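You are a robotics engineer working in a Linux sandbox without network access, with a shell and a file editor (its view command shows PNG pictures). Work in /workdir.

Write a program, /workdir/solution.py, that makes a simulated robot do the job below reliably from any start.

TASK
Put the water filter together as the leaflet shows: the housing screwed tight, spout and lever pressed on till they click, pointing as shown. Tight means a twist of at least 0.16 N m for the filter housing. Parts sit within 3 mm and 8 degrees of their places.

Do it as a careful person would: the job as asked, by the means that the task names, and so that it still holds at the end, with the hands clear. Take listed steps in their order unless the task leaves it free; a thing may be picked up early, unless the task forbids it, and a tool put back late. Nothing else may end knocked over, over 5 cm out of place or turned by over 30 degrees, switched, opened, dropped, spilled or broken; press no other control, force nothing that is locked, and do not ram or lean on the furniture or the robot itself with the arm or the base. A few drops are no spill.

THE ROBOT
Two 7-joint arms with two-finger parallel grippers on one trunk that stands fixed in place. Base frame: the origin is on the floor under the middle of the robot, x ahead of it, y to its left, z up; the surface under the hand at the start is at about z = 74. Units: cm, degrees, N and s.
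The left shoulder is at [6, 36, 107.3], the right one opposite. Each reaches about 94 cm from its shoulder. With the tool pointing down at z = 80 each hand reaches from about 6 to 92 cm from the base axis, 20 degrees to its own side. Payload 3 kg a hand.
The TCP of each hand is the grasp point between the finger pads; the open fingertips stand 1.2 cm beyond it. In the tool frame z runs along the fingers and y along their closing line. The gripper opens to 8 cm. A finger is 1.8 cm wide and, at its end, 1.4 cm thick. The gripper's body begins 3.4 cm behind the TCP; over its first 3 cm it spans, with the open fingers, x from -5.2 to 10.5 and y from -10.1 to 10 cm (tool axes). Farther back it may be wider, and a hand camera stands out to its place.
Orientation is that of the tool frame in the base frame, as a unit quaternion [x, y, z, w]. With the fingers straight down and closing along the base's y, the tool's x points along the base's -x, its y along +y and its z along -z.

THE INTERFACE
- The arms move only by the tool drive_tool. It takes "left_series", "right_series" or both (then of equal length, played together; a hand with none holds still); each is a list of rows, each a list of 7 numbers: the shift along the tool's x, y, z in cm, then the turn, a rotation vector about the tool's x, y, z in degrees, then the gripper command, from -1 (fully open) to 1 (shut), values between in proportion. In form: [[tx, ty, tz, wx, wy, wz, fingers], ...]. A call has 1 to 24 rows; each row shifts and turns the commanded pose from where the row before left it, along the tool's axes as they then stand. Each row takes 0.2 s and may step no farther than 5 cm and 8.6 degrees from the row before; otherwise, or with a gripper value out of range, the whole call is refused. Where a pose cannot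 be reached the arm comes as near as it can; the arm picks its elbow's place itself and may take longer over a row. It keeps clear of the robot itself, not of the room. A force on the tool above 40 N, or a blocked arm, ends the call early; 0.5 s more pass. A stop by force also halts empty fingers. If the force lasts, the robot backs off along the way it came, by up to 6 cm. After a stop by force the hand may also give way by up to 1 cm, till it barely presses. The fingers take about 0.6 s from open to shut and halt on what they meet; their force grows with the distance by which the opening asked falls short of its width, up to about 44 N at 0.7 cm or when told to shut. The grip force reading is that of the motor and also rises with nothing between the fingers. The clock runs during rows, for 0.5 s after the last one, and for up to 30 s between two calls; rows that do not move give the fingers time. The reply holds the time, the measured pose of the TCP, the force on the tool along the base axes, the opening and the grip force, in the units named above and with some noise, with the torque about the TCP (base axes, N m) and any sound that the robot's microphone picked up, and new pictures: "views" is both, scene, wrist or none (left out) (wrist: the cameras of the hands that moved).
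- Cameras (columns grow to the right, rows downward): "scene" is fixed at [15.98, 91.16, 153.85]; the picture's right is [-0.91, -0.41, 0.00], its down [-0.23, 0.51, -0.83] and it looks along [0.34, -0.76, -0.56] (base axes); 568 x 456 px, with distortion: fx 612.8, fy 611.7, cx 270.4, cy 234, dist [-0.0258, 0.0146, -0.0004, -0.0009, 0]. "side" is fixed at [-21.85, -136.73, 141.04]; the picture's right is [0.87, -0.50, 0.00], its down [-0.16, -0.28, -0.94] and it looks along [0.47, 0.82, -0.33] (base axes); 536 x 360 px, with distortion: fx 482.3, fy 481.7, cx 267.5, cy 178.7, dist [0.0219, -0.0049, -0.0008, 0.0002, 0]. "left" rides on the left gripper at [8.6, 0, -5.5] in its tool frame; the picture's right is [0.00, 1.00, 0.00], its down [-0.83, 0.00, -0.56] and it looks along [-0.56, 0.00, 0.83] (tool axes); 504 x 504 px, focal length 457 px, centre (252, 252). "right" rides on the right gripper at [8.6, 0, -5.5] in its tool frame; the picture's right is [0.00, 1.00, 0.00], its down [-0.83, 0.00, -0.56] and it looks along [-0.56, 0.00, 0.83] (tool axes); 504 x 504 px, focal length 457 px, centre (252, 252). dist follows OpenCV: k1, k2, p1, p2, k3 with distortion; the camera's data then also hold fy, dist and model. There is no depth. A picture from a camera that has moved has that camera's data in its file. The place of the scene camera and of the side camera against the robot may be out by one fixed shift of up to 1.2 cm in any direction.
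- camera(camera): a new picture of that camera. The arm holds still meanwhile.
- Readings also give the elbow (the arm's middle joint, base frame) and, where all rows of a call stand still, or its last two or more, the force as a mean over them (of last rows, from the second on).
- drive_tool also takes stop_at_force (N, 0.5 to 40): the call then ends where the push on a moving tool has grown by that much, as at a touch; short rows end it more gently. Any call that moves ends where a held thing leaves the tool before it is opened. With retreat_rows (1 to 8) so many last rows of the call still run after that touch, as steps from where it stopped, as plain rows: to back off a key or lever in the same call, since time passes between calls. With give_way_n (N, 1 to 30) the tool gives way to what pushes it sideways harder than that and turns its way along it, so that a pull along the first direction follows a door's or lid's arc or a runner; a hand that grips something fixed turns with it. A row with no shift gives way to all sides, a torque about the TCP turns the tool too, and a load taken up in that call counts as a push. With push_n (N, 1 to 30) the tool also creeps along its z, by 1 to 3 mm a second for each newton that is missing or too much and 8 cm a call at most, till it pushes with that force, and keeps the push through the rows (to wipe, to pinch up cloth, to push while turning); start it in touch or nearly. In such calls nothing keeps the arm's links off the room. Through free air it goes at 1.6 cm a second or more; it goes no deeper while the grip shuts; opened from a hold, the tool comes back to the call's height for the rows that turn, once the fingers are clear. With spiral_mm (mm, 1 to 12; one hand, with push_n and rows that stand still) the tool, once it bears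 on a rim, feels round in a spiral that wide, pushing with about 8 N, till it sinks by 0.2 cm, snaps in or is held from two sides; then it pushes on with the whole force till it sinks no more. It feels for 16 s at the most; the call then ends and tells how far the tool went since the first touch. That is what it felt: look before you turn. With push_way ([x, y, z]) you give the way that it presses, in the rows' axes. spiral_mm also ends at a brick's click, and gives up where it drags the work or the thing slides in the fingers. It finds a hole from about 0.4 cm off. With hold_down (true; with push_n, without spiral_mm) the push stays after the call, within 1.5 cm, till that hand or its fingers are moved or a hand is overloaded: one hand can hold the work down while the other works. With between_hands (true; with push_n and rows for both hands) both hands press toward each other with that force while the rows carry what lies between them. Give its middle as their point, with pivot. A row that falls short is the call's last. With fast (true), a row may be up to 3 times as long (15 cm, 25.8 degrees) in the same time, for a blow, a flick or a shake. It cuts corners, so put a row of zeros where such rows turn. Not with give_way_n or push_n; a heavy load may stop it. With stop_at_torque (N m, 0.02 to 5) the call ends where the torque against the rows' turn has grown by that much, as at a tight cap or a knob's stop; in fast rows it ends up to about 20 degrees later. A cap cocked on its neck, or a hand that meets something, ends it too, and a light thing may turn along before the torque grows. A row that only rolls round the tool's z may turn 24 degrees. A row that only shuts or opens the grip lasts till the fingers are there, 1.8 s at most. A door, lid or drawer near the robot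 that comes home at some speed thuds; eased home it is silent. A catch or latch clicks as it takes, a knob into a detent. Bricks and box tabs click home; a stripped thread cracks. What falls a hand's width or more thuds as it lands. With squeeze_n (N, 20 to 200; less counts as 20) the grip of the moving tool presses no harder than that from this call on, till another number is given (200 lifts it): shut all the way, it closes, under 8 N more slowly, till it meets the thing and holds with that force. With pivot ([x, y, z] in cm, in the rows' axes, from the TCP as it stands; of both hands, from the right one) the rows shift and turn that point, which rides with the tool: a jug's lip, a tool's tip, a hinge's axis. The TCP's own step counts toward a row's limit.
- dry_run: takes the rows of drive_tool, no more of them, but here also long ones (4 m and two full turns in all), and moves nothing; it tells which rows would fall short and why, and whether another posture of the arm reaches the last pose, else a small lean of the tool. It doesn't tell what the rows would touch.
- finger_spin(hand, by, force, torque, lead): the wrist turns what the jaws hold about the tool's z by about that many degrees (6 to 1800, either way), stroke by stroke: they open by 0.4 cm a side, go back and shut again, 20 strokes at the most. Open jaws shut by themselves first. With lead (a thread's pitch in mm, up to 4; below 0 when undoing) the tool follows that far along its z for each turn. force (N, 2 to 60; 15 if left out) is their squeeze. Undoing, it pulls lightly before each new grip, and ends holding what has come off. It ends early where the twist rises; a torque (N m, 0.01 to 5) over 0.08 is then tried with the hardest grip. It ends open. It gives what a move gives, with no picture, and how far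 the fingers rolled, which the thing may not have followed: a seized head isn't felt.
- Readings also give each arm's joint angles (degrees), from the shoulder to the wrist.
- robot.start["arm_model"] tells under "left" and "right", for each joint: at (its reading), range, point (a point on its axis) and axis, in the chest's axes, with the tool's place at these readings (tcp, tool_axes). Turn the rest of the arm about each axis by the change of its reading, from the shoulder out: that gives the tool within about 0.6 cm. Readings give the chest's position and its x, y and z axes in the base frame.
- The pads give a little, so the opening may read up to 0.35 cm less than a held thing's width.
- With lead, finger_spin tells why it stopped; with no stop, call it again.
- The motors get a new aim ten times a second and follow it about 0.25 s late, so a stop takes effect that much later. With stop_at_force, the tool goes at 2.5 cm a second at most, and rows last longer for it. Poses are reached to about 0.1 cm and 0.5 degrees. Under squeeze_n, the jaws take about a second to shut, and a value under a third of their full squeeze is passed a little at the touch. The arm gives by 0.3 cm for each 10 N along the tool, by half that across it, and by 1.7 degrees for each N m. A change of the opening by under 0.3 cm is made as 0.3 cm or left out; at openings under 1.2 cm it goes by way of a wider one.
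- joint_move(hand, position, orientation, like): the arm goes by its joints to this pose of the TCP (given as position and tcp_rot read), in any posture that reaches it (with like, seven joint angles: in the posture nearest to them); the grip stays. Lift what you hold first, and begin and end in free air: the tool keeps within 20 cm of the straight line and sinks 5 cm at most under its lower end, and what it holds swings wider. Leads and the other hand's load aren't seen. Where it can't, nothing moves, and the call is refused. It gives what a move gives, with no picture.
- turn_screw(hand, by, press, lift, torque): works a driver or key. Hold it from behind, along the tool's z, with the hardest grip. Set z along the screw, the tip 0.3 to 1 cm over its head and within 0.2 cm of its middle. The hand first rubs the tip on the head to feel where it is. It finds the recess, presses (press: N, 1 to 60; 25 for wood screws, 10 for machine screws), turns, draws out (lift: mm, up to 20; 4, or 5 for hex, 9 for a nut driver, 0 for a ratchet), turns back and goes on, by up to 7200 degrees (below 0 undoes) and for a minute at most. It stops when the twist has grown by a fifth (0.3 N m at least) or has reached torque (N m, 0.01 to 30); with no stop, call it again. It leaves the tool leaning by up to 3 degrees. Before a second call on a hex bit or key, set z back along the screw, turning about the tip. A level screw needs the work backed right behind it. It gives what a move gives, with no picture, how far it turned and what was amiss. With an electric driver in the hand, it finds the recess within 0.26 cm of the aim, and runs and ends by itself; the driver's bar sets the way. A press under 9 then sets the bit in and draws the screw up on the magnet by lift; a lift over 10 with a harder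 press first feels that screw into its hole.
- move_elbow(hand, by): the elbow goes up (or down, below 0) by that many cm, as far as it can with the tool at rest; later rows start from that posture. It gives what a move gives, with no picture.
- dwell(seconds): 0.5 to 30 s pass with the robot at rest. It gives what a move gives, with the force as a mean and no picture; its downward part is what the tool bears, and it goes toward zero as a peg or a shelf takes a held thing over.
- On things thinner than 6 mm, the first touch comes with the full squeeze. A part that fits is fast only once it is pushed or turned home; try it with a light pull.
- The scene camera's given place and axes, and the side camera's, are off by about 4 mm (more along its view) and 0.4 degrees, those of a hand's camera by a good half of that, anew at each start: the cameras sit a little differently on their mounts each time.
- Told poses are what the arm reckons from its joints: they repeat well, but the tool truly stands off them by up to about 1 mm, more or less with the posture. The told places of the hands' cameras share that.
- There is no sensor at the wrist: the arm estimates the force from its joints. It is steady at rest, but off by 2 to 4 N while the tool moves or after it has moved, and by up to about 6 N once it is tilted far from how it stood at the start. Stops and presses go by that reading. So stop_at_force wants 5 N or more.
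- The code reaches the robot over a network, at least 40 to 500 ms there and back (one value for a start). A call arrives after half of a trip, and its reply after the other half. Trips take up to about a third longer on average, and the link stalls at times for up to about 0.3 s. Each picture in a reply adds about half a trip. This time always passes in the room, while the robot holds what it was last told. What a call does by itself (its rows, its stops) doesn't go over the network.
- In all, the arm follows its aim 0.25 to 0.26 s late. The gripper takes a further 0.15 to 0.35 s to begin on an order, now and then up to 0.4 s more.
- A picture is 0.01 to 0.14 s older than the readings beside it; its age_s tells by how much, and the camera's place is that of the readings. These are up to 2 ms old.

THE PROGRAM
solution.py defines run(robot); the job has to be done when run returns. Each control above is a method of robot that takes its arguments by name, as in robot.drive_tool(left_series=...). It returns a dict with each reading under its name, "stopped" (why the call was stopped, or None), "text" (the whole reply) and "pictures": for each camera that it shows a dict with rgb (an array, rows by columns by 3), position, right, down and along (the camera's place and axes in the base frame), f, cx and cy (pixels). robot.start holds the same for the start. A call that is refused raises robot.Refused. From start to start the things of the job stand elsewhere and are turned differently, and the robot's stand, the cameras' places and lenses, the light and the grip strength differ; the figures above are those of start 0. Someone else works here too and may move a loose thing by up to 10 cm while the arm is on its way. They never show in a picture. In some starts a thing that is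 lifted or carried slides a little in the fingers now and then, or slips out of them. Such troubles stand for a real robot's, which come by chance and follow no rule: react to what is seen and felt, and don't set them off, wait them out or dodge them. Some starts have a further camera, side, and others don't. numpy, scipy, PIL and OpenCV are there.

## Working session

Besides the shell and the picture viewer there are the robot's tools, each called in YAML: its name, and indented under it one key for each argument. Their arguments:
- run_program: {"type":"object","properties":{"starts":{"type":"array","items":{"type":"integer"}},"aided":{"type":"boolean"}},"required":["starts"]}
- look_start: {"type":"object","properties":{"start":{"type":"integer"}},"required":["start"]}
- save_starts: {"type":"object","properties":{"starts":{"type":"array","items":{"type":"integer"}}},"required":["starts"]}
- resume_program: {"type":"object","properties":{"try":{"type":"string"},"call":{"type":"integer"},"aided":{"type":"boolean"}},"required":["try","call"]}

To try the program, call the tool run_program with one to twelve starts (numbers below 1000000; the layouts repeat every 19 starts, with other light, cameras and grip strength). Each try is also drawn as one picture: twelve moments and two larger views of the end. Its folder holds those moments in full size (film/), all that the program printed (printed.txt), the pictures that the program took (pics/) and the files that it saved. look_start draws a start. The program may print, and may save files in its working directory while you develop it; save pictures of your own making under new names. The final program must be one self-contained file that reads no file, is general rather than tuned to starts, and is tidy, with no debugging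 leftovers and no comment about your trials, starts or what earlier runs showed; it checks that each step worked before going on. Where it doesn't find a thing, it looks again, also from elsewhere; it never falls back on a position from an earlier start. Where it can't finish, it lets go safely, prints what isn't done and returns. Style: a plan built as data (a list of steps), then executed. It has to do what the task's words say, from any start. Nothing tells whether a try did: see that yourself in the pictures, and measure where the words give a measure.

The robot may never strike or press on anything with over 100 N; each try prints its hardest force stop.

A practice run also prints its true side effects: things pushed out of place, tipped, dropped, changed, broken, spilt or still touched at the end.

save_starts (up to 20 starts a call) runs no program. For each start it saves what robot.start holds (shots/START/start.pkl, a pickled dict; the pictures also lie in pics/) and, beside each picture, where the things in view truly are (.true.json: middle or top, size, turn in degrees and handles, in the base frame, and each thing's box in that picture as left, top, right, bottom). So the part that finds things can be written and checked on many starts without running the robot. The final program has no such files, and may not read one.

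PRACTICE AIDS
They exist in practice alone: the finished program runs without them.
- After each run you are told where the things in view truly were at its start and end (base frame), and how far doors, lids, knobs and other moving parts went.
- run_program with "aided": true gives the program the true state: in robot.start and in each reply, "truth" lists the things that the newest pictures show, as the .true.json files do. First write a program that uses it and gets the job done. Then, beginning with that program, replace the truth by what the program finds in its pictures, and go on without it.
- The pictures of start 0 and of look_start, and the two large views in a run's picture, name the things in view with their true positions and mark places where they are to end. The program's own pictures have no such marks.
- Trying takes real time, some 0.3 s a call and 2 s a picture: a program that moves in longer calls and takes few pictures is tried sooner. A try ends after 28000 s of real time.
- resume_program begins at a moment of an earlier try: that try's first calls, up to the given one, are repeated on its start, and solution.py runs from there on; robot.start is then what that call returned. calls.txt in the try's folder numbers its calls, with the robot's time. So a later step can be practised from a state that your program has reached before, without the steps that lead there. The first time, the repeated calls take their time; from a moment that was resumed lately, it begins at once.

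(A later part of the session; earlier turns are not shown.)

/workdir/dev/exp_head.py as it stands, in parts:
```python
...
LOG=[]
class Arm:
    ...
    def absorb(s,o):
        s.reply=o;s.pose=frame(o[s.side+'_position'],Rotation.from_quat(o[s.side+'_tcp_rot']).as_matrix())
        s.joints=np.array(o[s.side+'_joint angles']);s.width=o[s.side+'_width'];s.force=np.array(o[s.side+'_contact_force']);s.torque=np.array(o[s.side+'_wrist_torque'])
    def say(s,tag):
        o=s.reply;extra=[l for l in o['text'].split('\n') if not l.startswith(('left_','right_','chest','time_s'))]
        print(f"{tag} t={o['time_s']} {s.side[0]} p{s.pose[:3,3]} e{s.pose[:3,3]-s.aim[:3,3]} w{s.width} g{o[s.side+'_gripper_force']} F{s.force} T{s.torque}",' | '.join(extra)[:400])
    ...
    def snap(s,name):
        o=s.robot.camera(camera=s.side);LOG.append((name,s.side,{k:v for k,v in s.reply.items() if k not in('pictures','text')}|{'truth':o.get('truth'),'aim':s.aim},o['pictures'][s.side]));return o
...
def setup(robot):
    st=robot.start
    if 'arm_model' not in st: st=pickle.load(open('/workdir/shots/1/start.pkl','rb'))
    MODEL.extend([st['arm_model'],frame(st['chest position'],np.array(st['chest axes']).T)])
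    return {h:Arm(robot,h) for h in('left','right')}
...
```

```bash
cd /workdir; ls; ls dev dev/src; cat dev/src/a_geometry.py dev/src/b_solids.py dev/src/c_chain.py
```

```text
dev
pics
runs
shots
solution.py
start0
dev:
c1.py
exp_head.py
g1.py
g2.py
g3.py
geo.py
head0.py
leaf_all.png
list.py
list.txt
m1.png
m2.png
mont.py
mountL1.npy
src
t1.py
t2.py
t3.py
t4.py

dev/src:
a_geometry.py
b_solids.py
c_chain.py
import itertools

import cv2
import numpy as np
from scipy.spatial.transform import Rotation

X, Y, Z = np.eye(3)


def unit(v):
    v = np.asarray(v, float)
    return v / np.maximum(np.linalg.norm(v, axis=-1, keepdims=True), 1e-12)


def frame(position=(0, 0, 0), rotation=np.eye(3)):
    pose = np.eye(4)
    pose[:3, :3], pose[:3, 3] = rotation, position
    return pose


def shift(x=0.0, y=0.0, z=0.0):
    return frame((x, y, z))


def turn(axis, degrees):
    return frame(rotation=Rotation.from_rotvec(np.radians(degrees) * np.asarray(axis, float)).as_matrix())


def inverse(pose):
    return frame(-pose[:3, :3].T @ pose[:3, 3], pose[:3, :3].T)


def carry(pose, points):
    """The points of a frame, in the frame that it stands in."""
    return np.asarray(points, float) @ pose[:3, :3].T + pose[:3, 3]


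def raised(pose, height):
    return shift(z=height) @ pose


def rotation_between(start, end):
    """Rotation vector in degrees, in the axes of start."""
    return np.degrees(Rotation.from_matrix(start[:3, :3].T @ end[:3, :3]).as_rotvec())


def distance(a, b):
    return float(np.linalg.norm(a[:3, 3] - b[:3, 3]))


def angle(a, b):
    return float(np.linalg.norm(rotation_between(a, b)))


def wrap(degrees):
    return (degrees + 180) % 360 - 180


def heading(pose):
    return float(np.degrees(np.arctan2(pose[1, 0], pose[0, 0])))


def lean(pose):
    """Degrees between the z of the pose and straight up."""
    return float(np.degrees(np.arccos(np.clip(pose[2, 2], -1, 1))))


def between(start, end, spin=0.0, stride=4.0, swing=7.5):
    """Poses on the straight way from start to end, `spin` degrees of the turn being about the vertical."""
    rest = rotation_between(start, turn(Z, -spin) @ end)
    count = int(max(np.ceil(distance(start, end) / stride), np.ceil((abs(spin) + np.linalg.norm(rest)) / swing), 1))
    return [frame(start[:3, 3] + (end[:3, 3] - start[:3, 3]) * part,
                  (turn(Z, spin * part) @ start @ turn(rest, part))[:3, :3])
            for part in np.arange(1, count + 1) / count]


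def spin_between(start, end):
    """The part of the turn from start to end that is about the vertical, in degrees."""
    q = Rotation.from_matrix(end[:3, :3] @ start[:3, :3].T).as_quat()
    return float(wrap(2 * np.degrees(np.arctan2(q[2], q[3]))))


DOWN = turn(Y, 180)


# ---------------------------------------------------------------- solids

class Tube:
    """A cylinder along the z of the frame `at`, hollow if it has a bore."""

    def __init__(self, radius, low, high, bore=0.0, at=np.eye(4)):
        self.radius, self.low, self.high, self.bore, self.at = radius, low, high, bore, at

    def gap(self, points):
        p = (points - self.at[:3, 3]) @ self.at[:3, :3]
        r = np.hypot(p[..., 0], p[..., 1])
        side = np.maximum(r - self.radius, self.bore - r) if self.bore else r - self.radius
        end = np.maximum(self.low - p[..., 2], p[..., 2] - self.high)
        return np.hypot(np.maximum(side, 0), np.maximum(end, 0)) + np.minimum(np.maximum(side, end), 0)

    def skin(self, spacing):
        rings = [(self.radius, z) for z in spread(self.low, self.high, spacing)]
        rings += [(r, z) for r in spread(self.bore, self.radius, spacing)[:-1] for z in (self.low, self.high)]
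        return carry(self.at, np.vstack([circle(r, z, int(6.3 * r / spacing) + 3) for r, z in rings]))

    def hull(self):
        return carry(self.at, np.vstack([circle(self.radius, z, 20) for z in (self.low, self.high)]))


class Box:
    """A box in the frame `at`; its edges along z are rounded by `corner`."""

    def __init__(self, low, high, corner=0.0, at=np.eye(4)):
        self.half = (np.array(high, float) - low) / 2
        self.corner, self.at = corner, at @ frame(self.half + low)

    def gap(self, points):
        p = np.abs((points - self.at[:3, 3]) @ self.at[:3, :3]) - self.half
        x, y, end = p[..., 0] + self.corner, p[..., 1] + self.corner, p[..., 2]
        side = np.hypot(np.maximum(x, 0), np.maximum(y, 0)) + np.minimum(np.maximum(x, y), 0) - self.corner
        return np.hypot(np.maximum(side, 0), np.maximum(end, 0)) + np.minimum(np.maximum(side, end), 0)

    def skin(self, spacing):
        grid = np.stack(np.meshgrid(*[spread(-h, h, spacing) for h in self.half]), -1).reshape(-1, 3)
        grid = carry(self.at, grid)
        return grid[np.abs(self.gap(grid)) < 0.3 * spacing * (self.corner > 0) + 1e-6]

    def hull(self):
        return carry(self.at, np.vstack([rounded_outline(*self.half[:2], self.corner, z)
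                                         for z in (-self.half[2], self.half[2])]))


def spread(low, high, spacing):
    return np.linspace(low, high, int(np.ceil(abs(high - low) / spacing)) + 1)


def circle(radius, z, count):
    a = (np.arange(count) + 0.5) * 2 * np.pi / count
    return np.column_stack([radius * np.cos(a), radius * np.sin(a), np.full(count, float(z))])


def rounded_outline(half_x, half_y, corner, z):
    return np.array([[sx * (half_x - corner) + corner * np.cos(a), sy * (half_y - corner) + corner * np.sin(a), z]
                     for k, (sx, sy) in enumerate([(1, 1), (-1, 1), (-1, -1), (1, -1)])
                     for a in np.radians(90 * k + np.arange(0, 91, 15))])


def rod(start, end, radius):
    way = np.subtract(end, start)
    rotation = Rotation.align_vectors([way], [Z])[0].as_matrix()
    return Tube(radius, 0, np.linalg.norm(way), at=frame(start, rotation))


def gap_to(solids, points):
    return np.min([solid.gap(points) for solid in solids], axis=0)


def skin_of(solids, spacing):
    return np.vstack([solid.skin(spacing) for solid in solids])


def hull_of(solids):
    return np.vstack([solid.hull() for solid in solids])


def finger_solids(opening):
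    half = opening / 2
    pad, root = ((-0.9, half, -0.7), (0.9, half + 1.4, 1.2)), ((-1.05, half + 0.8, -3.5), (1.05, half + 2.6, -0.7))
    return [Box(*corners, at=turn(Z, side)) for corners in (pad, root) for side in (0, 180)]


HAND_BODY = [
    Box((-2.0, -10.2, -5.5), (2.0, 10.2, -3.4)),
    Box((-2.5, -10.4, -8.0), (2.5, 10.4, -5.5), corner=1.0),
    Box((-3.2, -10.6, -12.5), (3.2, 10.6, -8.0), corner=2.5),
    Box((-5.3, -1.8, -8.3), (-2.0, 1.8, -4.3)),
    Box((-1.35, -1.45, -2.8), (1.35, 1.45, 0.0), at=shift(8.6, 0, -5.5) @ turn(Y, -34.2)),
    rod((9.0, 0, -6.9), (2.5, 0, -9.8), 0.7),
    Tube(4.8, -27.0, -10.0),
    Box((0, -3.2, -15.0), (9.4, 3.2, -10.8), at=turn(Z, 135)),
]


# ---------------------------------------------------------------- arm kinematics

class Chain:
    """The joints of one arm. All methods take a batch of postures or poses."""

    EASY = np.array([0.0, 10.0, 8.0, 110.0, 0.0, 60.0, -45.0])
    PULL = np.array([0.0, 0.0, 1.0, 0.0, 0.3, 0.0, 0.0])

    def __init__(self, model, chest):
        self.at = np.array(model["at"], float)
        self.low, self.high = np.array(model["range"], float).T
        self.points = carry(chest, model["point"])
        self.axes = unit(np.array(model["axis"]) @ chest[:3, :3].T)
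        self.tool = chest @ frame(model["tcp"], np.array(model["tool_axes"]).T)
        self.shoulder = self.points[0]

    def forward(self, joints):
        """Tool poses, and a point and the direction of each joint's axis."""
        moved = np.tile(np.eye(4), (len(joints), 1, 1))
        points, axes = [], []
        for k, change in enumerate(np.radians(joints - self.at).T):
            points.append(moved[:, :3, :3] @ self.points[k] + moved[:, :3, 3])
            axes.append(moved[:, :3, :3] @ self.axes[k])
            cross = np.cross(np.eye(3), self.axes[k])
            step = np.tile(np.eye(4), (len(joints), 1, 1))
            step[:, :3, :3] += np.multiply.outer(np.sin(change), cross)
            step[:, :3, :3] += np.multiply.outer(1 - np.cos(change), cross @ cross)
            step[:, :3, 3] = self.points[k] - step[:, :3, :3] @ self.points[k]
            moved = moved @ step
        return moved @ self.tool, np.stack(points, 1), np.stack(axes, 1)

    def solve(self, poses, joints, steps, pull=0.0):
        """Move the postures toward the poses. Gives them, and how many degrees each has to spare."""
        for _ in range(steps):
            tool, points, axes = self.forward(joints)
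            twist = Rotation.from_matrix(poses[:, :3, :3] @ tool[:, :3, :3].transpose(0, 2, 1)).as_rotvec()
            error = np.hstack([(poses[:, :3, 3] - tool[:, :3, 3]) / 30, twist])
            rate = np.concatenate([np.cross(axes, tool[:, None, :3, 3] - points) / 30, axes], 2).transpose(0, 2, 1)
            wish = np.radians(pull * self.PULL * (self.EASY - joints))[..., None]
            damped = rate @ rate.transpose(0, 2, 1) + 2e-3 * np.eye(6)
            change = wish + rate.transpose(0, 2, 1) @ np.linalg.solve(damped, error[..., None] - rate @ wish)
            change = np.degrees(change[..., 0])
            change /= np.maximum(np.abs(change).max(1, keepdims=True) / 25, 1)
            joints = np.clip(joints + change, self.low, self.high)
        spare = np.minimum(joints - self.low, self.high - joints)
        spare[:, 3] = np.minimum(joints[:, 3] - 32, 2 * (self.high[3] - joints[:, 3]))
        return joints, np.where(np.linalg.norm(error, axis=1) < 0.02, spare.min(1), -90.0)

    def postures(self, poses):
        """The elbow-up posture for each pose, and its degrees to spare."""
        poses = np.asarray(poses)
        joints = np.tile(self.EASY, (len(poses), 1))
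        reach = poses[:, :3, 3] - 20 * poses[:, :3, 2] - self.shoulder
        joints[:, 0] = np.degrees(np.arctan2(reach[:, 1], reach[:, 0])) * np.sign(self.axes[0][2])
        tool, _, axes = self.forward(joints)
        left_over = Rotation.from_matrix(poses[:, :3, :3] @ tool[:, :3, :3].transpose(0, 2, 1)).as_quat()
        roll = 2 * np.degrees(np.arctan2((left_over[:, :3] * axes[:, 6]).sum(1), left_over[:, 3]))
        joints[:, 6] = np.clip(joints[:, 6] + wrap(roll), self.low[6], self.high[6])
        joints, _ = self.solve(poses, joints, 14, pull=0.4)
        return self.solve(poses, joints, 3)

    def follow(self, path, joints):
        """The postures along a path from the given one, and the least degrees to spare at each."""
        postures, spares, joints = [], [], np.array([joints], float)
        for pose in path:
            joints, spare = self.solve(pose[None], joints, 3)
            postures.append(joints[0])
            spares.append(spare[0])
        return np.array(postures), np.array(spares)

    def balls(self, joints):
        """Centres of balls that cover the forearm and the wrist, in each posture."""
        _, points, axes = self.forward(joints)
        elbow, wrist = points[:, 3], points[:, 5]
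        along = [wrist + (elbow - wrist) * part for part in (0.0, 0.2, 0.4, 0.6, 0.8, 1.0)]
        return np.stack(along + [wrist + side * axes[:, 5] for side in (-5.0, 5.0)], 1)
```

```bash
cd /workdir; cat dev/exp_head.py dev/t3.py dev/t4.py; cat dev/geo.py
```

```text
import pickle
np.set_printoptions(precision=2,suppress=True,linewidth=190)
ARCH=[(2.7-2.7*np.cos(a),0,8.6+2.7*np.sin(a)) for a in np.radians(np.arange(0,181,30))]
SOL={'rubber seal':[Tube(1.3,0,1.2,.63)],'carbon cartridge':[Tube(1.7,0,7.3,.65)],'pleated sleeve':[Tube(2.5,0,8.4,1.78)],
 'cartridge stopper':[Tube(.55,0,1),Tube(2.4,1,1.35),Tube(.9,1.35,2.6)],
 'filter housing':[Tube(3.6,0,1.4,3.1),Tube(3.5,1.4,11,3.1),Tube(1.9,11,13)],
 'filter spout':[Tube(.5,0,1.6),Tube(.95,1.6,3.1),Tube(.45,3.1,8.6)]+[rod(a,b,.45) for a,b in zip(ARCH,ARCH[1:]+[(5.4,0,7.3)])],
 'filter lever':[Tube(1.25,0,1.8),Box((-.3,-3.35,.7),(.3,-1,1.8))],
 'water filter base':[Box((-8.4,-5.3,0),(8.4,5.3,2.6),4.9),Tube(3,2.6,3.8,2.7,shift(-3.3)),Tube(.6,2.6,5.8,0,shift(-3.3)),Tube(1.1,2.6,4.6,.55,shift(5.2,1.8)),Tube(.3,2.6,4,0,shift(4.5,-2.6))],
 'spout stand':[Box((-7,-3,0),(7,3,1.1)),Tube(1.3,1.1,2.7,.6,shift(2)),Tube(1.3,1.1,2.7,.6,shift(-4.3))],
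 'leaflet':[Box((-21,-.3,0),(21,1.0,30.5),at=shift(0,-9.6)@turn(X,-30))]}
CEN={'rubber seal':(0,0,.6),'carbon cartridge':(0,0,3.65),'pleated sleeve':(0,0,4.2),'cartridge stopper':(0,0,1.3),'filter housing':(0,0,6.5),'filter spout':(2.45,0,5.87),'filter lever':(0,-1.05,.9),'water filter base':(0,.9,2.9),'spout stand':(0,0,1.35),'leaflet':(0,0,13.25)}
def true_poses(truth):
    out={}
    for t in truth:
        if t['name'] in SOL and (t['name']!='leaflet' or abs(t['centre'][1])<25):
            out[t['name']]=frame(t['centre'])@turn(Z,t['yaw'])@turn(Y,t['tilt'])@frame(-np.array(CEN[t['name']]))
    return out
LOG=[]
class Arm:
    def __init__(s,robot,side):
        s.robot,s.side=robot,side;st=robot.start
        s.chain=Chain(st.get('arm_model',MODEL[0])[side],MODEL[1]);s.absorb(st);s.aim=s.pose;s.grip=-1.;s.load=[]
    def absorb(s,o):
        s.reply=o;s.pose=frame(o[s.side+'_position'],Rotation.from_quat(o[s.side+'_tcp_rot']).as_matrix())
        s.joints=np.array(o[s.side+'_joint angles']);s.width=o[s.side+'_width'];s.force=np.array(o[s.side+'_contact_force']);s.torque=np.array(o[s.side+'_wrist_torque'])
    def say(s,tag):
        o=s.reply;extra=[l for l in o['text'].split('\n') if not l.startswith(('left_','right_','chest','time_s'))]
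        print(f"{tag} t={o['time_s']} {s.side[0]} p{s.pose[:3,3]} e{s.pose[:3,3]-s.aim[:3,3]} w{s.width} g{o[s.side+'_gripper_force']} F{s.force} T{s.torque}",' | '.join(extra)[:400])
    def play(s,path,**kw):
        for i in range(0,len(path),24):
            rows=[]
            for p in path[i:i+24]:
                rows.append([*map(float,(inverse(s.aim)@p)[:3,3]),*map(float,rotation_between(s.aim,p)),s.grip]);s.aim=p
            s.absorb(s.robot.drive_tool(**{s.side+'_series':rows},**kw))
            if s.reply['stopped'] or 'push_n' in kw: s.aim=s.pose
            if s.reply['stopped']: return s.reply['stopped']
    def line(s,goal,stride=4,**kw): return s.play(between(s.aim,goal,0,stride),**kw)
    def jaws(s,w,**kw): s.grip=float(np.clip(1-w/4,-1,1)); s.play([s.aim],**kw); s.play([s.aim]*2)
    def snap(s,name):
        o=s.robot.camera(camera=s.side);LOG.append((name,s.side,{k:v for k,v in s.reply.items() if k not in('pictures','text')}|{'truth':o.get('truth'),'aim':s.aim},o['pictures'][s.side]));return o
    def clear(s,poses,cloud,w,load=()):
        sol=HAND_BODY+finger_solids(w)+list(load);hull=hull_of(HAND_BODY+finger_solids(w));out=[]
        for p in poses:
            q=carry(inverse(p),cloud);q=q[(abs(q[:,:2])<15).all(1)&(q[:,2]<(16 if load else 4))]
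            out.append(min(gap_to(sol,q).min() if len(q) else 3,3,carry(p,hull)[:,2].min()-74+.6))
        return np.array(out)
    def travel(s,goal,cloud):
        sp=spin_between(s.aim,goal)
        for h in range(0,32,3):
            top=max(s.aim[2,3],goal[2,3])+h;a=raised(s.aim,top-s.aim[2,3]);b=raised(goal,top-goal[2,3])
            for spin in(sp,sp-360*np.sign(sp)):
                mid=between(a,b,spin);path=between(s.aim,a)+mid+between(b,goal)
                if s.chain.follow(path,s.joints)[1][2:].min()>2 and s.clear(mid[:-1],cloud,s.width,s.load).min(initial=3)>.9:
                    r=s.play(path)
                    if r or distance(s.pose,goal)>.4: s.say('TRAVEL FAIL');raise RuntimeError
                    return
        raise RuntimeError('no way')
    def park(s,cloud): s.travel(shift(38,52*(1 if s.side=='left' else -1),108)@DOWN,cloud)
MODEL=[]
def setup(robot):
    st=robot.start
    if 'arm_model' not in st: st=pickle.load(open('/workdir/shots/1/start.pkl','rb'))
    MODEL.extend([st['arm_model'],frame(st['chest position'],np.array(st['chest axes']).T)])
    return {h:Arm(robot,h) for h in('left','right')}
def cloud_of(W,skip=()): return np.vstack([carry(p,skin_of(SOL[n],1.5 if n=='leaflet' else .6)) for n,p in W.items() if n not in skip])
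def grip(p,spin=0,tilt=0): return frame(p)@turn(Z,spin)@DOWN@turn(Y,tilt)@shift(z=-.3)
def best(arm,poses,cloud,w):
    sp=arm.chain.postures(poses)[1];cl=arm.clear(poses,cloud,w)
    return np.minimum(sp,40)/40+np.minimum(cl,2)-100*((sp<6)|(cl<.3))
def run(robot):
    try: run2(robot)
    finally: pickle.dump(LOG,open('log.pkl','wb'))
def run2(robot):
    A=setup(robot);W=true_poses(robot.start['truth']);B=frame((52.78,5.48,74))@turn(Z,-115.1);W['water filter base']=B
    for n,h,gz,wd,seat,entry,rel in (('rubber seal','left',1.05,2.6,2.6,5.8,3.85),('carbon cartridge','left',5.9,3.4,3.8,5.8,3.8),('pleated sleeve','left',7,5,2.6,11.1,2.6),('cartridge stopper','right',2.4,1.8,10.1,11.1,10.1)):
        a=A[h];A['left' if h=='right' else 'right'].park(cloud_of(W));cl=cloud_of(W,[n]);op=min(8,wd+2)
        g=grip((0,0,gz));c=[W[n]@turn(Z,s)@g for s in range(0,360,15)];P=c[best(a,c,cl,op).argmax()]
        a.travel(raised(P,7),cloud_of(W));a.jaws(op);a.snap(n+'_pre');a.line(P,2,stop_at_force=8);a.say('at');a.snap(n+'_at');a.jaws(0);a.say('shut')
        a.line(raised(P,4));a.play([a.aim]*3);a.say('lift');a.snap(n+'_lift');a.load=[Tube(wd/2+.5,0,gz+.3)]
        G=B@shift(-3.3,0,0);c=[G@shift(z=rel)@turn(Z,s)@g for s in range(0,360,15)];Q=c[(best(a,c,cl,op)-[abs(spin_between(P,x))/500 for x in c]).argmax()]
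        a.travel(raised(Q,entry-rel+1.5),cl);a.snap(n+'_hover');a.line(raised(Q,entry-rel+.3));a.snap(n+'_low');a.say('hover')
        a.line(Q,.5,stop_at_force=8);a.say('down '+str(Q[2,3]));a.snap(n+'_in');a.jaws(op);a.load=[];a.line(raised(a.aim,5));o=a.snap(n+'_done')
        W[n]=G@shift(z=seat);print(n,'should',carry(W[n],CEN[n]),[t for t in o['truth'] if t['name'] in(n,'water filter base')])
def run(robot):
    try: run2(robot)
    finally: pickle.dump(LOG,open('log.pkl','wb'))
def tr(o,*names): print('   TRUE',[(t['name'],t['centre'],t['yaw'],t['tilt']) for t in o['truth'] if t['name'] in names])
def run2(robot):
    A=setup(robot);W=true_poses(robot.camera(camera='scene')['truth']);B=frame((52.78,5.48,74))@turn(Z,-115.1);W['water filter base']=B
    n='filter housing';a=A['right'];a.jaws(7);cl=cloud_of(W,[n])
    g=grip((0,0,12.3),180,-55)
    c=[W[n]@turn(Z,s)@g for s in (0,180)];c=[x for x in c if x[2,2]<0];P=c[0];print('pick',P,best(a,c,cl,6))
    a.travel(raised(P,7),cloud_of(W));a.jaws(6);a.snap(n+'_pre');a.line(P,2,stop_at_force=8);a.say('at');a.jaws(0);a.say('shut');a.snap(n+'_at')
    a.line(raised(P,6));a.play([a.aim]*3);a.say('lift');tr(a.snap(n+'_lift'),n)
    S=shift(40,-6,74);c=[S@turn(Z,s)@g for s in range(0,360,15)];Q=c[(best(a,c,cl,6)-[abs(spin_between(P,x))/200 for x in c]).argmax()]
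    a.line(raised(a.aim,7));a.line(raised(Q,3));a.say('upright');tr(a.snap(n+'_up'),n)
    a.line(raised(Q,-.3),.5,stop_at_force=6);a.say('stood');a.jaws(6);a.line(a.aim@shift(z=-4));a.line(raised(a.aim,5));o=a.snap(n+'_stood');tr(o,n)
    W.update({n:true_poses(o['truth'])[n]})
    g=grip((0,0,12.1));c=[W[n]@turn(Z,s)@g for s in range(0,360,15)];P=c[best(a,c,cl,6).argmax()]
    a.travel(raised(P,6),cloud_of(W));a.snap(n+'_pre2');a.line(P,2,stop_at_force=8);a.say('at');a.jaws(0);a.say('shut');a.snap(n+'_at2')
    a.line(raised(P,14));a.play([a.aim]*3);a.say('lift');tr(a.snap(n+'_lift2'),n)
    Q=frame((B@shift(-3.3,0,2.6))[:3,3]+[0,0,12.4],P[:3,:3])
    a.line(raised(Q,11.4));a.snap(n+'_hover');a.line(raised(Q,3),2,stop_at_force=8);a.say('mid');a.snap(n+'_mid');a.line(raised(Q,1.6));a.snap(n+'_low')
    a.line(Q,.3,stop_at_force=8);a.say('down %.2f'%Q[2,3]);tr(a.snap(n+'_on'),n,'water filter base')
    for k in range(8):
        a.play([a.aim@turn(Z,15*(i+1)) for i in range(4)],push_n=8,stop_at_torque=.35);a.say('turn');tr(robot.camera(camera='right'),n,'water filter base')
        if a.reply['stopped'] or a.joints[6]>60 or a.joints[6]<-150: break
import numpy as np, cv2, pickle
from scipy.spatial.transform import Rotation as Rot
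from scipy.optimize import least_squares
from scipy.ndimage import map_coordinates
from PIL import Image
np.set_printoptions(precision=3,suppress=True,linewidth=170)
def Rz(a): return Rot.from_euler('z',a,degrees=True).as_matrix()
class V:
    def __init__(s,name,h,st,pic):
        s.name=name;s.h=h;s.st=st;s.rgb=pic['rgb'];s.p0=np.array(pic['position']);s.R0=Rot.from_matrix(np.array([pic['right'],pic['down'],pic['along']]).T).as_matrix();s.f=pic['f'];s.c=np.array([pic['cx'],pic['cy']])-0.5
        s.img=cv2.GaussianBlur(s.rgb.astype(np.float32),(0,0),0.6); s.set(np.zeros(6))
    def set(s,m):
        s.p=s.p0+s.R0@m[:3]; s.R=s.R0@Rot.from_rotvec(np.radians(m[3:])).as_matrix()
    def proj(s,P):
        q=(P-s.p)@s.R; return q[...,:2]/q[...,2:]*s.f+s.c
    def plane(s,uv,z):
        d=np.concatenate([(np.array(uv)-s.c)/s.f,np.ones(np.shape(uv)[:-1]+(1,))],-1)@s.R.T
        return s.p+d*((z-s.p[2])/d[...,2:])
    def ortho(s,o,R,xr,yr,ppc=40):
        xs=np.arange(*xr,1/ppc);ys=np.arange(yr[1],yr[0],-1/ppc);X,Y=np.meshgrid(xs,ys)
        P=o+X[...,None]*R[:,0]+Y[...,None]*R[:,1];uv=s.proj(P).astype(np.float32)
        im=cv2.remap(s.rgb,uv[...,0],uv[...,1],cv2.INTER_CUBIC)
        ov=im.copy()
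        for x in range(int(np.ceil(xr[0])),int(xr[1])+1):
            u=int(round((x-xr[0])*ppc));cv2.line(ov,(u,0),(u,len(ys)),(255,0,255),1);cv2.putText(im,str(x),(u+2,12),0,.4,(255,255,0))
        for y in range(int(np.ceil(yr[0])),int(yr[1])+1):
            u=int(round((yr[1]-y)*ppc));cv2.line(ov,(0,u),(len(xs),u),(255,0,255),1);cv2.putText(im,str(y),(2,u-2),0,.4,(255,255,0))
        return cv2.addWeighted(im,.75,ov,.25,0)
def load(f): return [V(*x) for x in pickle.load(open(f,'rb'))]
def tile(ims,cols,out):
    h=max(i.shape[0] for i in ims);w=max(i.shape[1] for i in ims);M=np.zeros((h*((len(ims)+cols-1)//cols),w*cols,3),np.uint8)
    for k,i in enumerate(ims): M[(k//cols)*h:(k//cols)*h+i.shape[0],(k%cols)*w:(k%cols)*w+i.shape[1]]=i
    Image.fromarray(M).save(out)
def edges(v,P,T,w):
    uv=v.proj(P);t=v.proj(P+1e-3*T)-uv;t/=np.linalg.norm(t,axis=1)[:,None]+1e-12;n=np.c_[t[:,1],-t[:,0]]
    s=np.arange(-w-1,w+1.01,.5)
    pr=0
    for k in(-1,0,1):
        q=(uv[:,None]+s[None,:,None]*n[:,None]+k*t[:,None])
        pr=pr+np.stack([map_coordinates(v.img[...,c],[q[...,1],q[...,0]],order=1,mode='nearest') for c in range(3)],-1)/3
    g=np.linalg.norm(pr[:,2:]-pr[:,:-2],axis=2);s=s[1:-1]
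    pk=(g[:,1:-1]>g[:,:-2])&(g[:,1:-1]>=g[:,2:]);sc=np.where(pk,g[:,1:-1]*np.exp(-.5*(s[1:-1]/(.6*w))**2),0)
    i=sc.argmax(1)+1;r=np.arange(len(P));a,b,c=g[r,i-1],g[r,i],g[r,i+1]
    d=s[i]+.25*(a-c)/np.minimum(a-2*b+c,-1e-6)
    ok=(sc.max(1)>4)&(uv>3).all(1)&(uv<500).all(1)
    return uv+d[:,None]*n,n,ok,b
def circ(c,r,n=60,R=np.eye(3),a0=0,a1=360):
    a=np.radians(a0+(np.arange(n)+.5)*(a1-a0)/n);u=np.cos(a)[:,None]*R[:,0]+np.sin(a)[:,None]*R[:,1];t=-np.sin(a)[:,None]*R[:,0]+np.cos(a)[:,None]*R[:,1]
    return np.array(c)+r*u,t,u
def draw(v,P,box=None,k=3,ok=None):
    uv=v.proj(P)
    if box is None: box=[int(max(0,uv[:,0].min()-15)),int(max(0,uv[:,1].min()-15)),int(min(504,uv[:,0].max()+15)),int(min(504,uv[:,1].max()+15))]
    im=cv2.resize(v.rgb[box[1]:box[3],box[0]:box[2]],None,fx=k,fy=k,interpolation=cv2.INTER_CUBIC)
    for j,q in enumerate(uv): cv2.circle(im,tuple(np.round(((q-box[:2]+.5)*k-.5)*16).astype(int)),14,(0,255,0) if ok is None or ok[j] else (255,0,255),-1,cv2.LINE_AA,4)
    return im[::-1,::-1]
```

```bash
cd /workdir; ls runs runs/009_start1; tail -15 runs/009_start1/calls.txt; tail -12 runs/009_start1/printed.txt | cut -c1-600; grep -A16 -i "start 1\b" dev/list.txt | head -40; head -30 dev/list.txt
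```

```text
runs:
002_start0
003_start0
005_start1
006_start0
007_start0
008_start1
009_start1

runs/009_start1:
calls.txt
film
film.png
log.pkl
pics
printed.txt
solution.py
120 173.9 s drive_tool
121 174.1 s camera
122 175.8 s drive_tool
123 177.2 s drive_tool
124 177.4 s camera
125 179.4 s drive_tool
126 179.8 s camera
127 184.0 s drive_tool
128 184.2 s camera
129 185.3 s drive_tool
130 185.5 s camera
131 187.4 s drive_tool
132 187.6 s camera
133 189.3 s drive_tool
134 189.5 s camera
   TRUE [('filter housing', [40.2, -5.9, 83.4], -94.0, 2)]
stood t=155.0 r p[39.88 -6.2  86.78] e[0. 0. 0.] w3.83 g30.0 F[-2.8  1.8 -1.6] T[-0.16 -0.18 -0.3 ] right joints allow a turn about the tool's z of: [270.0, -50.0] | stopped in row 7 (right hand): the force on the tool changed by as much as was asked; the commanded pose now lies on the row's line, as far along as the tool got
   TRUE [('filter housing', [40.3, -6.0, 80.5], -94.0, 0)]
at t=170.9 r p[40.31 -6.1  86.44] e[ 0.01 -0.1   0.04] w6.01 g0.0 F[-2.6  0.4 -2.4] T[-0.13 -0.07  0.14] right joints allow a turn about the tool's z of: [90.0, -280.0]
shut t=173.9 r p[40.3  -6.08 86.44] e[ 0.   -0.08  0.04] w3.83 g30.7 F[-3.8  1.  -1.8] T[-0.16 -0.15  0.11] right joints allow a turn about the tool's z of: [90.0, -280.0]
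lift t=177.2 r p[ 40.32  -6.08 100.46] e[ 0.02 -0.08  0.06] w3.83 g31.2 F[-1.1 -0.6 -3.7] T[ 0.11  0.02 -0.11] right joints allow a turn about the tool's z of: [80.0, -280.0]
   TRUE [('filter housing', [40.3, -6.1, 94.6], -94.0, 0)]
mid t=184.0 r p[54.18  8.37 92.05] e[ 0.   -0.1   0.05] w3.83 g31.4 F[-1.1 -0.1 -2.9] T[0.05 0.03 0.1 ] right joints allow a turn about the tool's z of: [70.0, -280.0]
down 89.00 t=187.4 r p[54.2   8.4  89.77] e[0. 0. 0.] w3.83 g30.8 F[-1.4  1.  -0.8] T[-0.16  0.01  0.09] right joints allow a turn about the tool's z of: [70.0, -270.0] | stopped in row 5 (right hand): the force on the tool changed by as much as was asked; the commanded pose now lies on the row's line, as far along as the tool got
   TRUE [('water filter base', [53.6, 5.1, 76.9], -115.0, 0), ('filter housing', [54.2, 8.4, 83.9], -94.0, 0)]
turn t=189.3 r p[54.16  8.39 89.72] e[0. 0. 0.] w3.83 g31.2 F[-2.3 -3.   4.4] T[0.25 0.3  0.16] right joints allow a turn about the tool's z of: [10.0, -330.0]
   TRUE [('water filter base', [53.6, 5.1, 76.9], -115.0, 0), ('filter housing', [54.2, 8.4, 83.8], -154.0, 0)]
== 0 [65.71, 16.07, 99.87] [50.8, -33.09, 99.15] scene [ 15.98  91.16 153.85] ['scene', 'right', 'left', 'side']
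    water filter base        [65.0, -3.1, 76.9] [16.8, 12.4, 5.8] -177.0 0 [74.0, 79.8] 
    rubber seal              [57.9, -19.3, 74.6] [2.6, 2.6, 1.2] 9.0 0 [74.0, 75.2] 
    carbon cartridge         [52.9, 12.5, 77.6] [3.4, 3.4, 7.3] 59.0 0 [74.0, 81.3] 
    pleated sleeve           [53.6, 21.9, 78.2] [5.0, 5.0, 8.4] 71.0 0 [74.0, 82.4] 
    cartridge stopper        [40.0, -17.3, 75.3] [4.8, 4.8, 2.6] -10.0 0 [74.0, 76.6] 
    filter housing           [69.0, -21.6, 77.6] [7.2, 7.2, 13.0] 28.0 90 [74.0, 81.2] 
    filter spout             [50.9, -25.1, 81.1] [6.8, 1.9, 11.7] -60.0 3 [75.1, 87.0] 
    filter lever             [48.4, -2.5, 74.9] [2.5, 4.6, 1.8] -171.0 0 [74.0, 75.8] 
    divider                  [46.5, -47.9, 77.0] [4.5, 0.3, 4.1] -180.0 0 [75.0, 79.1] 
    spout stand              [48.6, -21.0, 75.3] [14.0, 6.0, 2.7] -60.0 0 [74.0, 76.7] 
    upper tier               [62.5, -45.0, 75.6] [16.6, 5.2, 3.2] -180.0 0 [74.0, 77.2] 
    divider                  [46.5, -52.1, 77.0] [4.5, 0.3, 4.1] -180.0 0 [75.0, 79.1] 
    divider rack             [46.5, -50.0, 75.1] [7.4, 6.8, 2.2] -90.0 0 [74.0, 76.2] 
    sesame brittle packet    [53.5, 36.8, 75.3] [10.5, 4.8, 2.6] -2.0 0 [74.0, 76.6] 
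    inner lid                [62.5, -54.5, 74.9] [17.2, 5.8, 1.8] -180.0 0 [74.0, 75.8] 
    leaflet                  [88.7, -6.1, 87.3] [42.0, 19.3, 26.5] -97.0 0 [74.0, 100.5] 
== 1 [65.02, 21.03, 103.29] [49.46, -27.95, 109.37] scene [  5.2  -61.61 143.66] ['scene', 'right', 'left', 'side']
    water filter base        [53.6, 5.1, 76.9] [16.8, 12.4, 5.8] -115.0 0 [74.0, 79.8] 
    rubber seal              [37.3, 25.8, 74.6] [2.6, 2.6, 1.2] -2.0 0 [74.0, 75.2] 
    carbon cartridge         [28.8, 12.6, 77.6] [3.4, 3.4, 7.3] 120.0 0 [74.0, 81.3] 
    pleated sleeve           [55.8, 27.7, 78.2] [5.0, 5.0, 8.4] -58.0 0 [74.0, 82.4] 
    cartridge stopper        [51.5, -22.8, 75.3] [4.8, 4.8, 2.6] 180.0 0 [74.0, 76.6] 
    filter housing           [32.8, 0.0, 77.6] [7.2, 7.2, 13.0] 42.0 90 [74.0, 81.2] 
    filter spout             [37.2, -26.1, 81.1] [6.8, 1.9, 11.7] -89.0 3 [75.1, 87.0] 
    filter lever             [38.1, 19.1, 74.9] [2.5, 4.6, 1.8] 124.0 0 [74.0, 75.8] 
    upper tier               [52.5, -40.0, 75.6] [16.6, 5.2, 3.2] -180.0 0 [74.0, 77.2] 
    spout stand              [37.1, -21.4, 75.3] [14.0, 6.0, 2.7] -89.0 0 [74.0, 76.7] 
    leaflet                  [76.7, -8.2, 87.3] [42.0, 19.3, 26.5] -88.0 0 [74.0, 100.5] 
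    divider                  [36.5, -42.9, 77.0] [4.5, 0.3, 4.1] -180.0 0 [75.0, 79.1] 
```

```bash
cd /workdir/dev; cat > t5.py <<'E'
def run(robot):
    try: run2(robot)
    finally: pickle.dump(LOG,open('log.pkl','wb'))
def tr(o,*names): print('   TRUE',[{k:v for k,v in t.items() if k not in('box',)} for t in o['truth'] if t['name'] in names])
def run2(robot):
    robot.start.update(robot.dwell(seconds=.5))
    A=setup(robot);a=A['right'];a.grip=1;n='filter housing'
    for k in range(3):
        a.absorb(robot.finger_spin(hand='right',by=400,force=25,torque=.25,lead=3));a.aim=a.pose;a.say('spin');print(a.reply['text'][-900:],a.joints)
        tr(a.snap('spin%d'%k),n,'water filter base')
        if a.reply['stopped']: break
E
cat src/a_geometry.py src/b_solids.py src/c_chain.py exp_head.py t5.py > ../solution.py
```

```text
(no output)
```

resume_program:
  try: "009_start1"
  call: 134
  aided: true

```text
start 1: the program ran to its end; ended at 295 s after 7 calls; force stops 0; side effects: wf housing is still touched; picture: runs/010_start1/film.png
truly, at the start (base frame, cm): water filter base middle [53.6, 5.1, 76.9], turned -115.0 degrees; rubber seal middle [37.3, 25.8, 74.6], turned -2.0 degrees; carbon cartridge middle [28.8, 12.6, 77.6], turned 120.0 degrees; pleated sleeve middle [55.8, 27.7, 78.2], turned -58.0 degrees; cartridge stopper middle [51.5, -22.8, 75.3], turned 180.0 degrees; filter housing middle [32.8, 0.0, 77.6], turned 42.0 degrees; filter spout middle [37.2, -26.1, 81.1], turned -89.0 degrees; filter lever middle [38.1, 19.1, 74.9], turned 124.0 degrees; upper tier middle [52.5, -40.0, 75.6], turned -180.0 degrees; spout stand middle [37.1, -21.4, 75.3], turned -89.0 degrees; leaflet middle [76.7, -8.2, 87.3], turned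 -88.0 degrees; divider middle [36.5, -42.9, 77.0], turned -180.0 degrees; divider rack middle [36.5, -45.0, 75.1], turned -90.0 degrees; sesame brittle packet middle [43.5, 41.8, 75.3], turned -2.0 degrees; inner lid middle [52.5, -49.5, 74.9], turned -180.0 degrees
truly, at the end (base frame, cm): water filter base middle [53.1, 5.1, 76.9], turned -122.0 degrees; pleated sleeve middle [54.1, 8.3, 80.8], turned -62.0 degrees; cartridge stopper middle [54.1, 8.3, 85.5], turned 178.0 degrees; filter housing middle [54.0, 8.3, 83.1], turned 89.0 degrees; filter spout middle [37.2, -26.1, 81.1], turned -89.0 degrees; filter lever middle [38.1, 19.1, 74.9], turned 124.0 degrees; leaflet middle [76.7, -8.2, 87.3], turned -88.0 degrees; teal mailer right inner wall middle [38.5, 51.8, 74.1], turned to 0.0 degrees (shut 90.0, open 0.0); teal mailer right wall top middle [38.5, 54.8, 74.1], turned to 0.0 degrees (shut 90.0, open 0.0); teal mailer right outer wall middle [38.5, 57.8, 74.1], turned to -0.0 degrees (shut 90.0, open 0.0); sesame brittle packet middle [43.5, 41.8, 75.3], turned -2.0 degrees; teal mailer right front ear middle [30.6, 58.4, 74.1], turned to -0.0 degrees (shut 90.0, open 0.0); teal mailer right back ear middle [46.4, 58.4, 74.1], turned to 0.0 degrees (shut 90.0, open 0.0); spout stand middle [37.1, -21.4, 75.3], turned -89.0 degrees; teal mailer middle [38.5, 69.0, 74.1], turned -90.0 degrees; teal mailer right lid wing middle [54.5, 59.7, 74.1], turned to 0.0 degrees (shut 90.0, open 0.0)
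truly, parts that move: teal mailer right inner wall turns from 90 (shut) to 0 (open) degrees: 0 at the start, 0 to 0 on the way, 0 at the end; teal mailer right wall top turns from 90 (shut) to 0 (open) degrees: 0 at the start, 0 to 0 on the way, 0 at the end; teal mailer right outer wall turns from 90 (shut) to 0 (open) degrees: -0 at the start, -0 to -0 on the way, -0 at the end; teal mailer right front ear turns from 90 (shut) to 0 (open) degrees: -0 at the start, -0 to -0 on the way, -0 at the end; teal mailer right back ear turns from 90 (shut) to 0 (open) degrees: 0 at the start, 0 to 0 on the way, 0 at the end; teal mailer right lid wing turns from 90 (shut) to 0 (open) degrees: 0 at the start, 0 to 0 on the way, 0 at the end; teal mailer front wall turns from 90 (shut) to 0 (open) degrees: 0 at the start, 0 to 0 on the way, 0 at the end
 F[-2.7  0.2 -1.3] T[ 0.04 -0.22  0.12] fingers rolled: 400.0 | strokes: 4
time_s: 262.1
left_position: [37.88, 51.96, 108.04]
left_tcp_rot: [0.0, 1.0, 0.002, 0.0]
left_contact_force: [1.1, 0.1, -0.1]
left_mean force: [1.04, 0.06, -0.11]
left_wrist_torque: [-0.2, 0.12, -0.06]
left_width: 7.0
left_gripper_force: 0.0
left_joint angles: [7.0, -40.5, -29.9, 149.9, -20.7, 67.9, -8.5]
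left_elbow: [-8.5, 41.91, 136.0]
right_position: [54.21, 8.44, 89.27]
right_tcp_rot: [-0.049, 0.999, -0.013, 0.005]
right_contact_force: [-2.7, 0.2, -1.3]
right_mean force: [-2.7, 0.01, -1.33]
right_wrist_torque: [0.04, -0.22, 0.12]
right_width: 5.97
right_gripper_force: 0.4
right_joint angles: [-84.1, -57.4, 113.2, 98.4, 56.3, 65.6, 6.5]
right_elbow: [10.59, -6.99, 121.6]
chest position: [-0.0, 0.01, 107.29]
chest axes: [[1.0, 0.0, 0.0], [0.0, 1.0, 0.0], [0.0, 0.0, 1.0]]
fingers rolled: 400.0
strokes: 4 [-84.1 -57.4 113.2  98.4  56.3  65.6   6.5]
   TRUE [{'name': 'water filter base', 'centre': [53.6, 5.1, 76.9], 'size': [16.8, 12.4, 5.8], 'yaw': -115.0, 'tilt': 0, 'foot_top_z': [74.0, 79.8]}, {'name': 'filter housing', 'centre': [54.2, 8.4, 83.4], 'size': [7.2, 7.2, 13.0], 'yaw': 0.0, 'tilt': 0, 'foot_top_z': [76.8, 89.9]}]
spin t=295.0 r p[54.16  8.44 89.  ] e[0. 0. 0.] w5.91 g0.1 F[-2.9  0.7 -1.8] T[-0.21 -0.06  0.14] fingers rolled: 400.0 | strokes: 4
time_s: 295.0
left_position: [37.88, 51.96, 108.04]
left_tcp_rot: [0.0, 1.0, 0.002, 0.0]
left_contact_force: [1.2, -0.3, 0.5]
left_mean force: [1.25, -0.33, 0.46]
left_wrist_torque: [-0.2, 0.03, -0.03]
left_width: 7.0
left_gripper_force: 0.1
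left_joint angles: [7.0, -40.5, -29.9, 149.9, -20.7, 67.9, -8.5]
left_elbow: [-8.5, 41.91, 136.0]
right_position: [54.16, 8.44, 89.0]
right_tcp_rot: [0.296, 0.955, -0.009, 0.006]
right_contact_force: [-2.9, 0.7, -1.8]
right_mean force: [-3.12, -0.21, -2.05]
right_wrist_torque: [-0.21, -0.06, 0.14]
right_width: 5.91
right_gripper_force: 0.1
right_joint angles: [-82.4, -62.0, 109.2, 98.0, 61.7, 69.2, 44.4]
right_elbow: [9.81, -6.0, 119.71]
chest position: [-0.0, 0.01, 107.29]
chest axes: [[1.0, 0.0, 0.0], [0.0, 1.0, 0.0], [0.0, 0.0, 1.0]]
fingers rolled: 400.0
strokes: 4 [-82.4 -62.  109.2  98.   61.7  69.2  44.4]
   TRUE [{'name': 'water filter base', 'centre': [53.1, 5.1, 76.9], 'size': [16.8, 12.4, 5.8], 'yaw': -122.0, 'tilt': 0, 'foot_top_z': [74.0, 79.8]}, {'name': 'filter housing', 'centre': [54.0, 8.3, 83.1], 'size': [7.2, 7.2, 13.0], 'yaw': 89.0, 'tilt': 0, 'foot_top_z': [76.6, 89.7]}]
```

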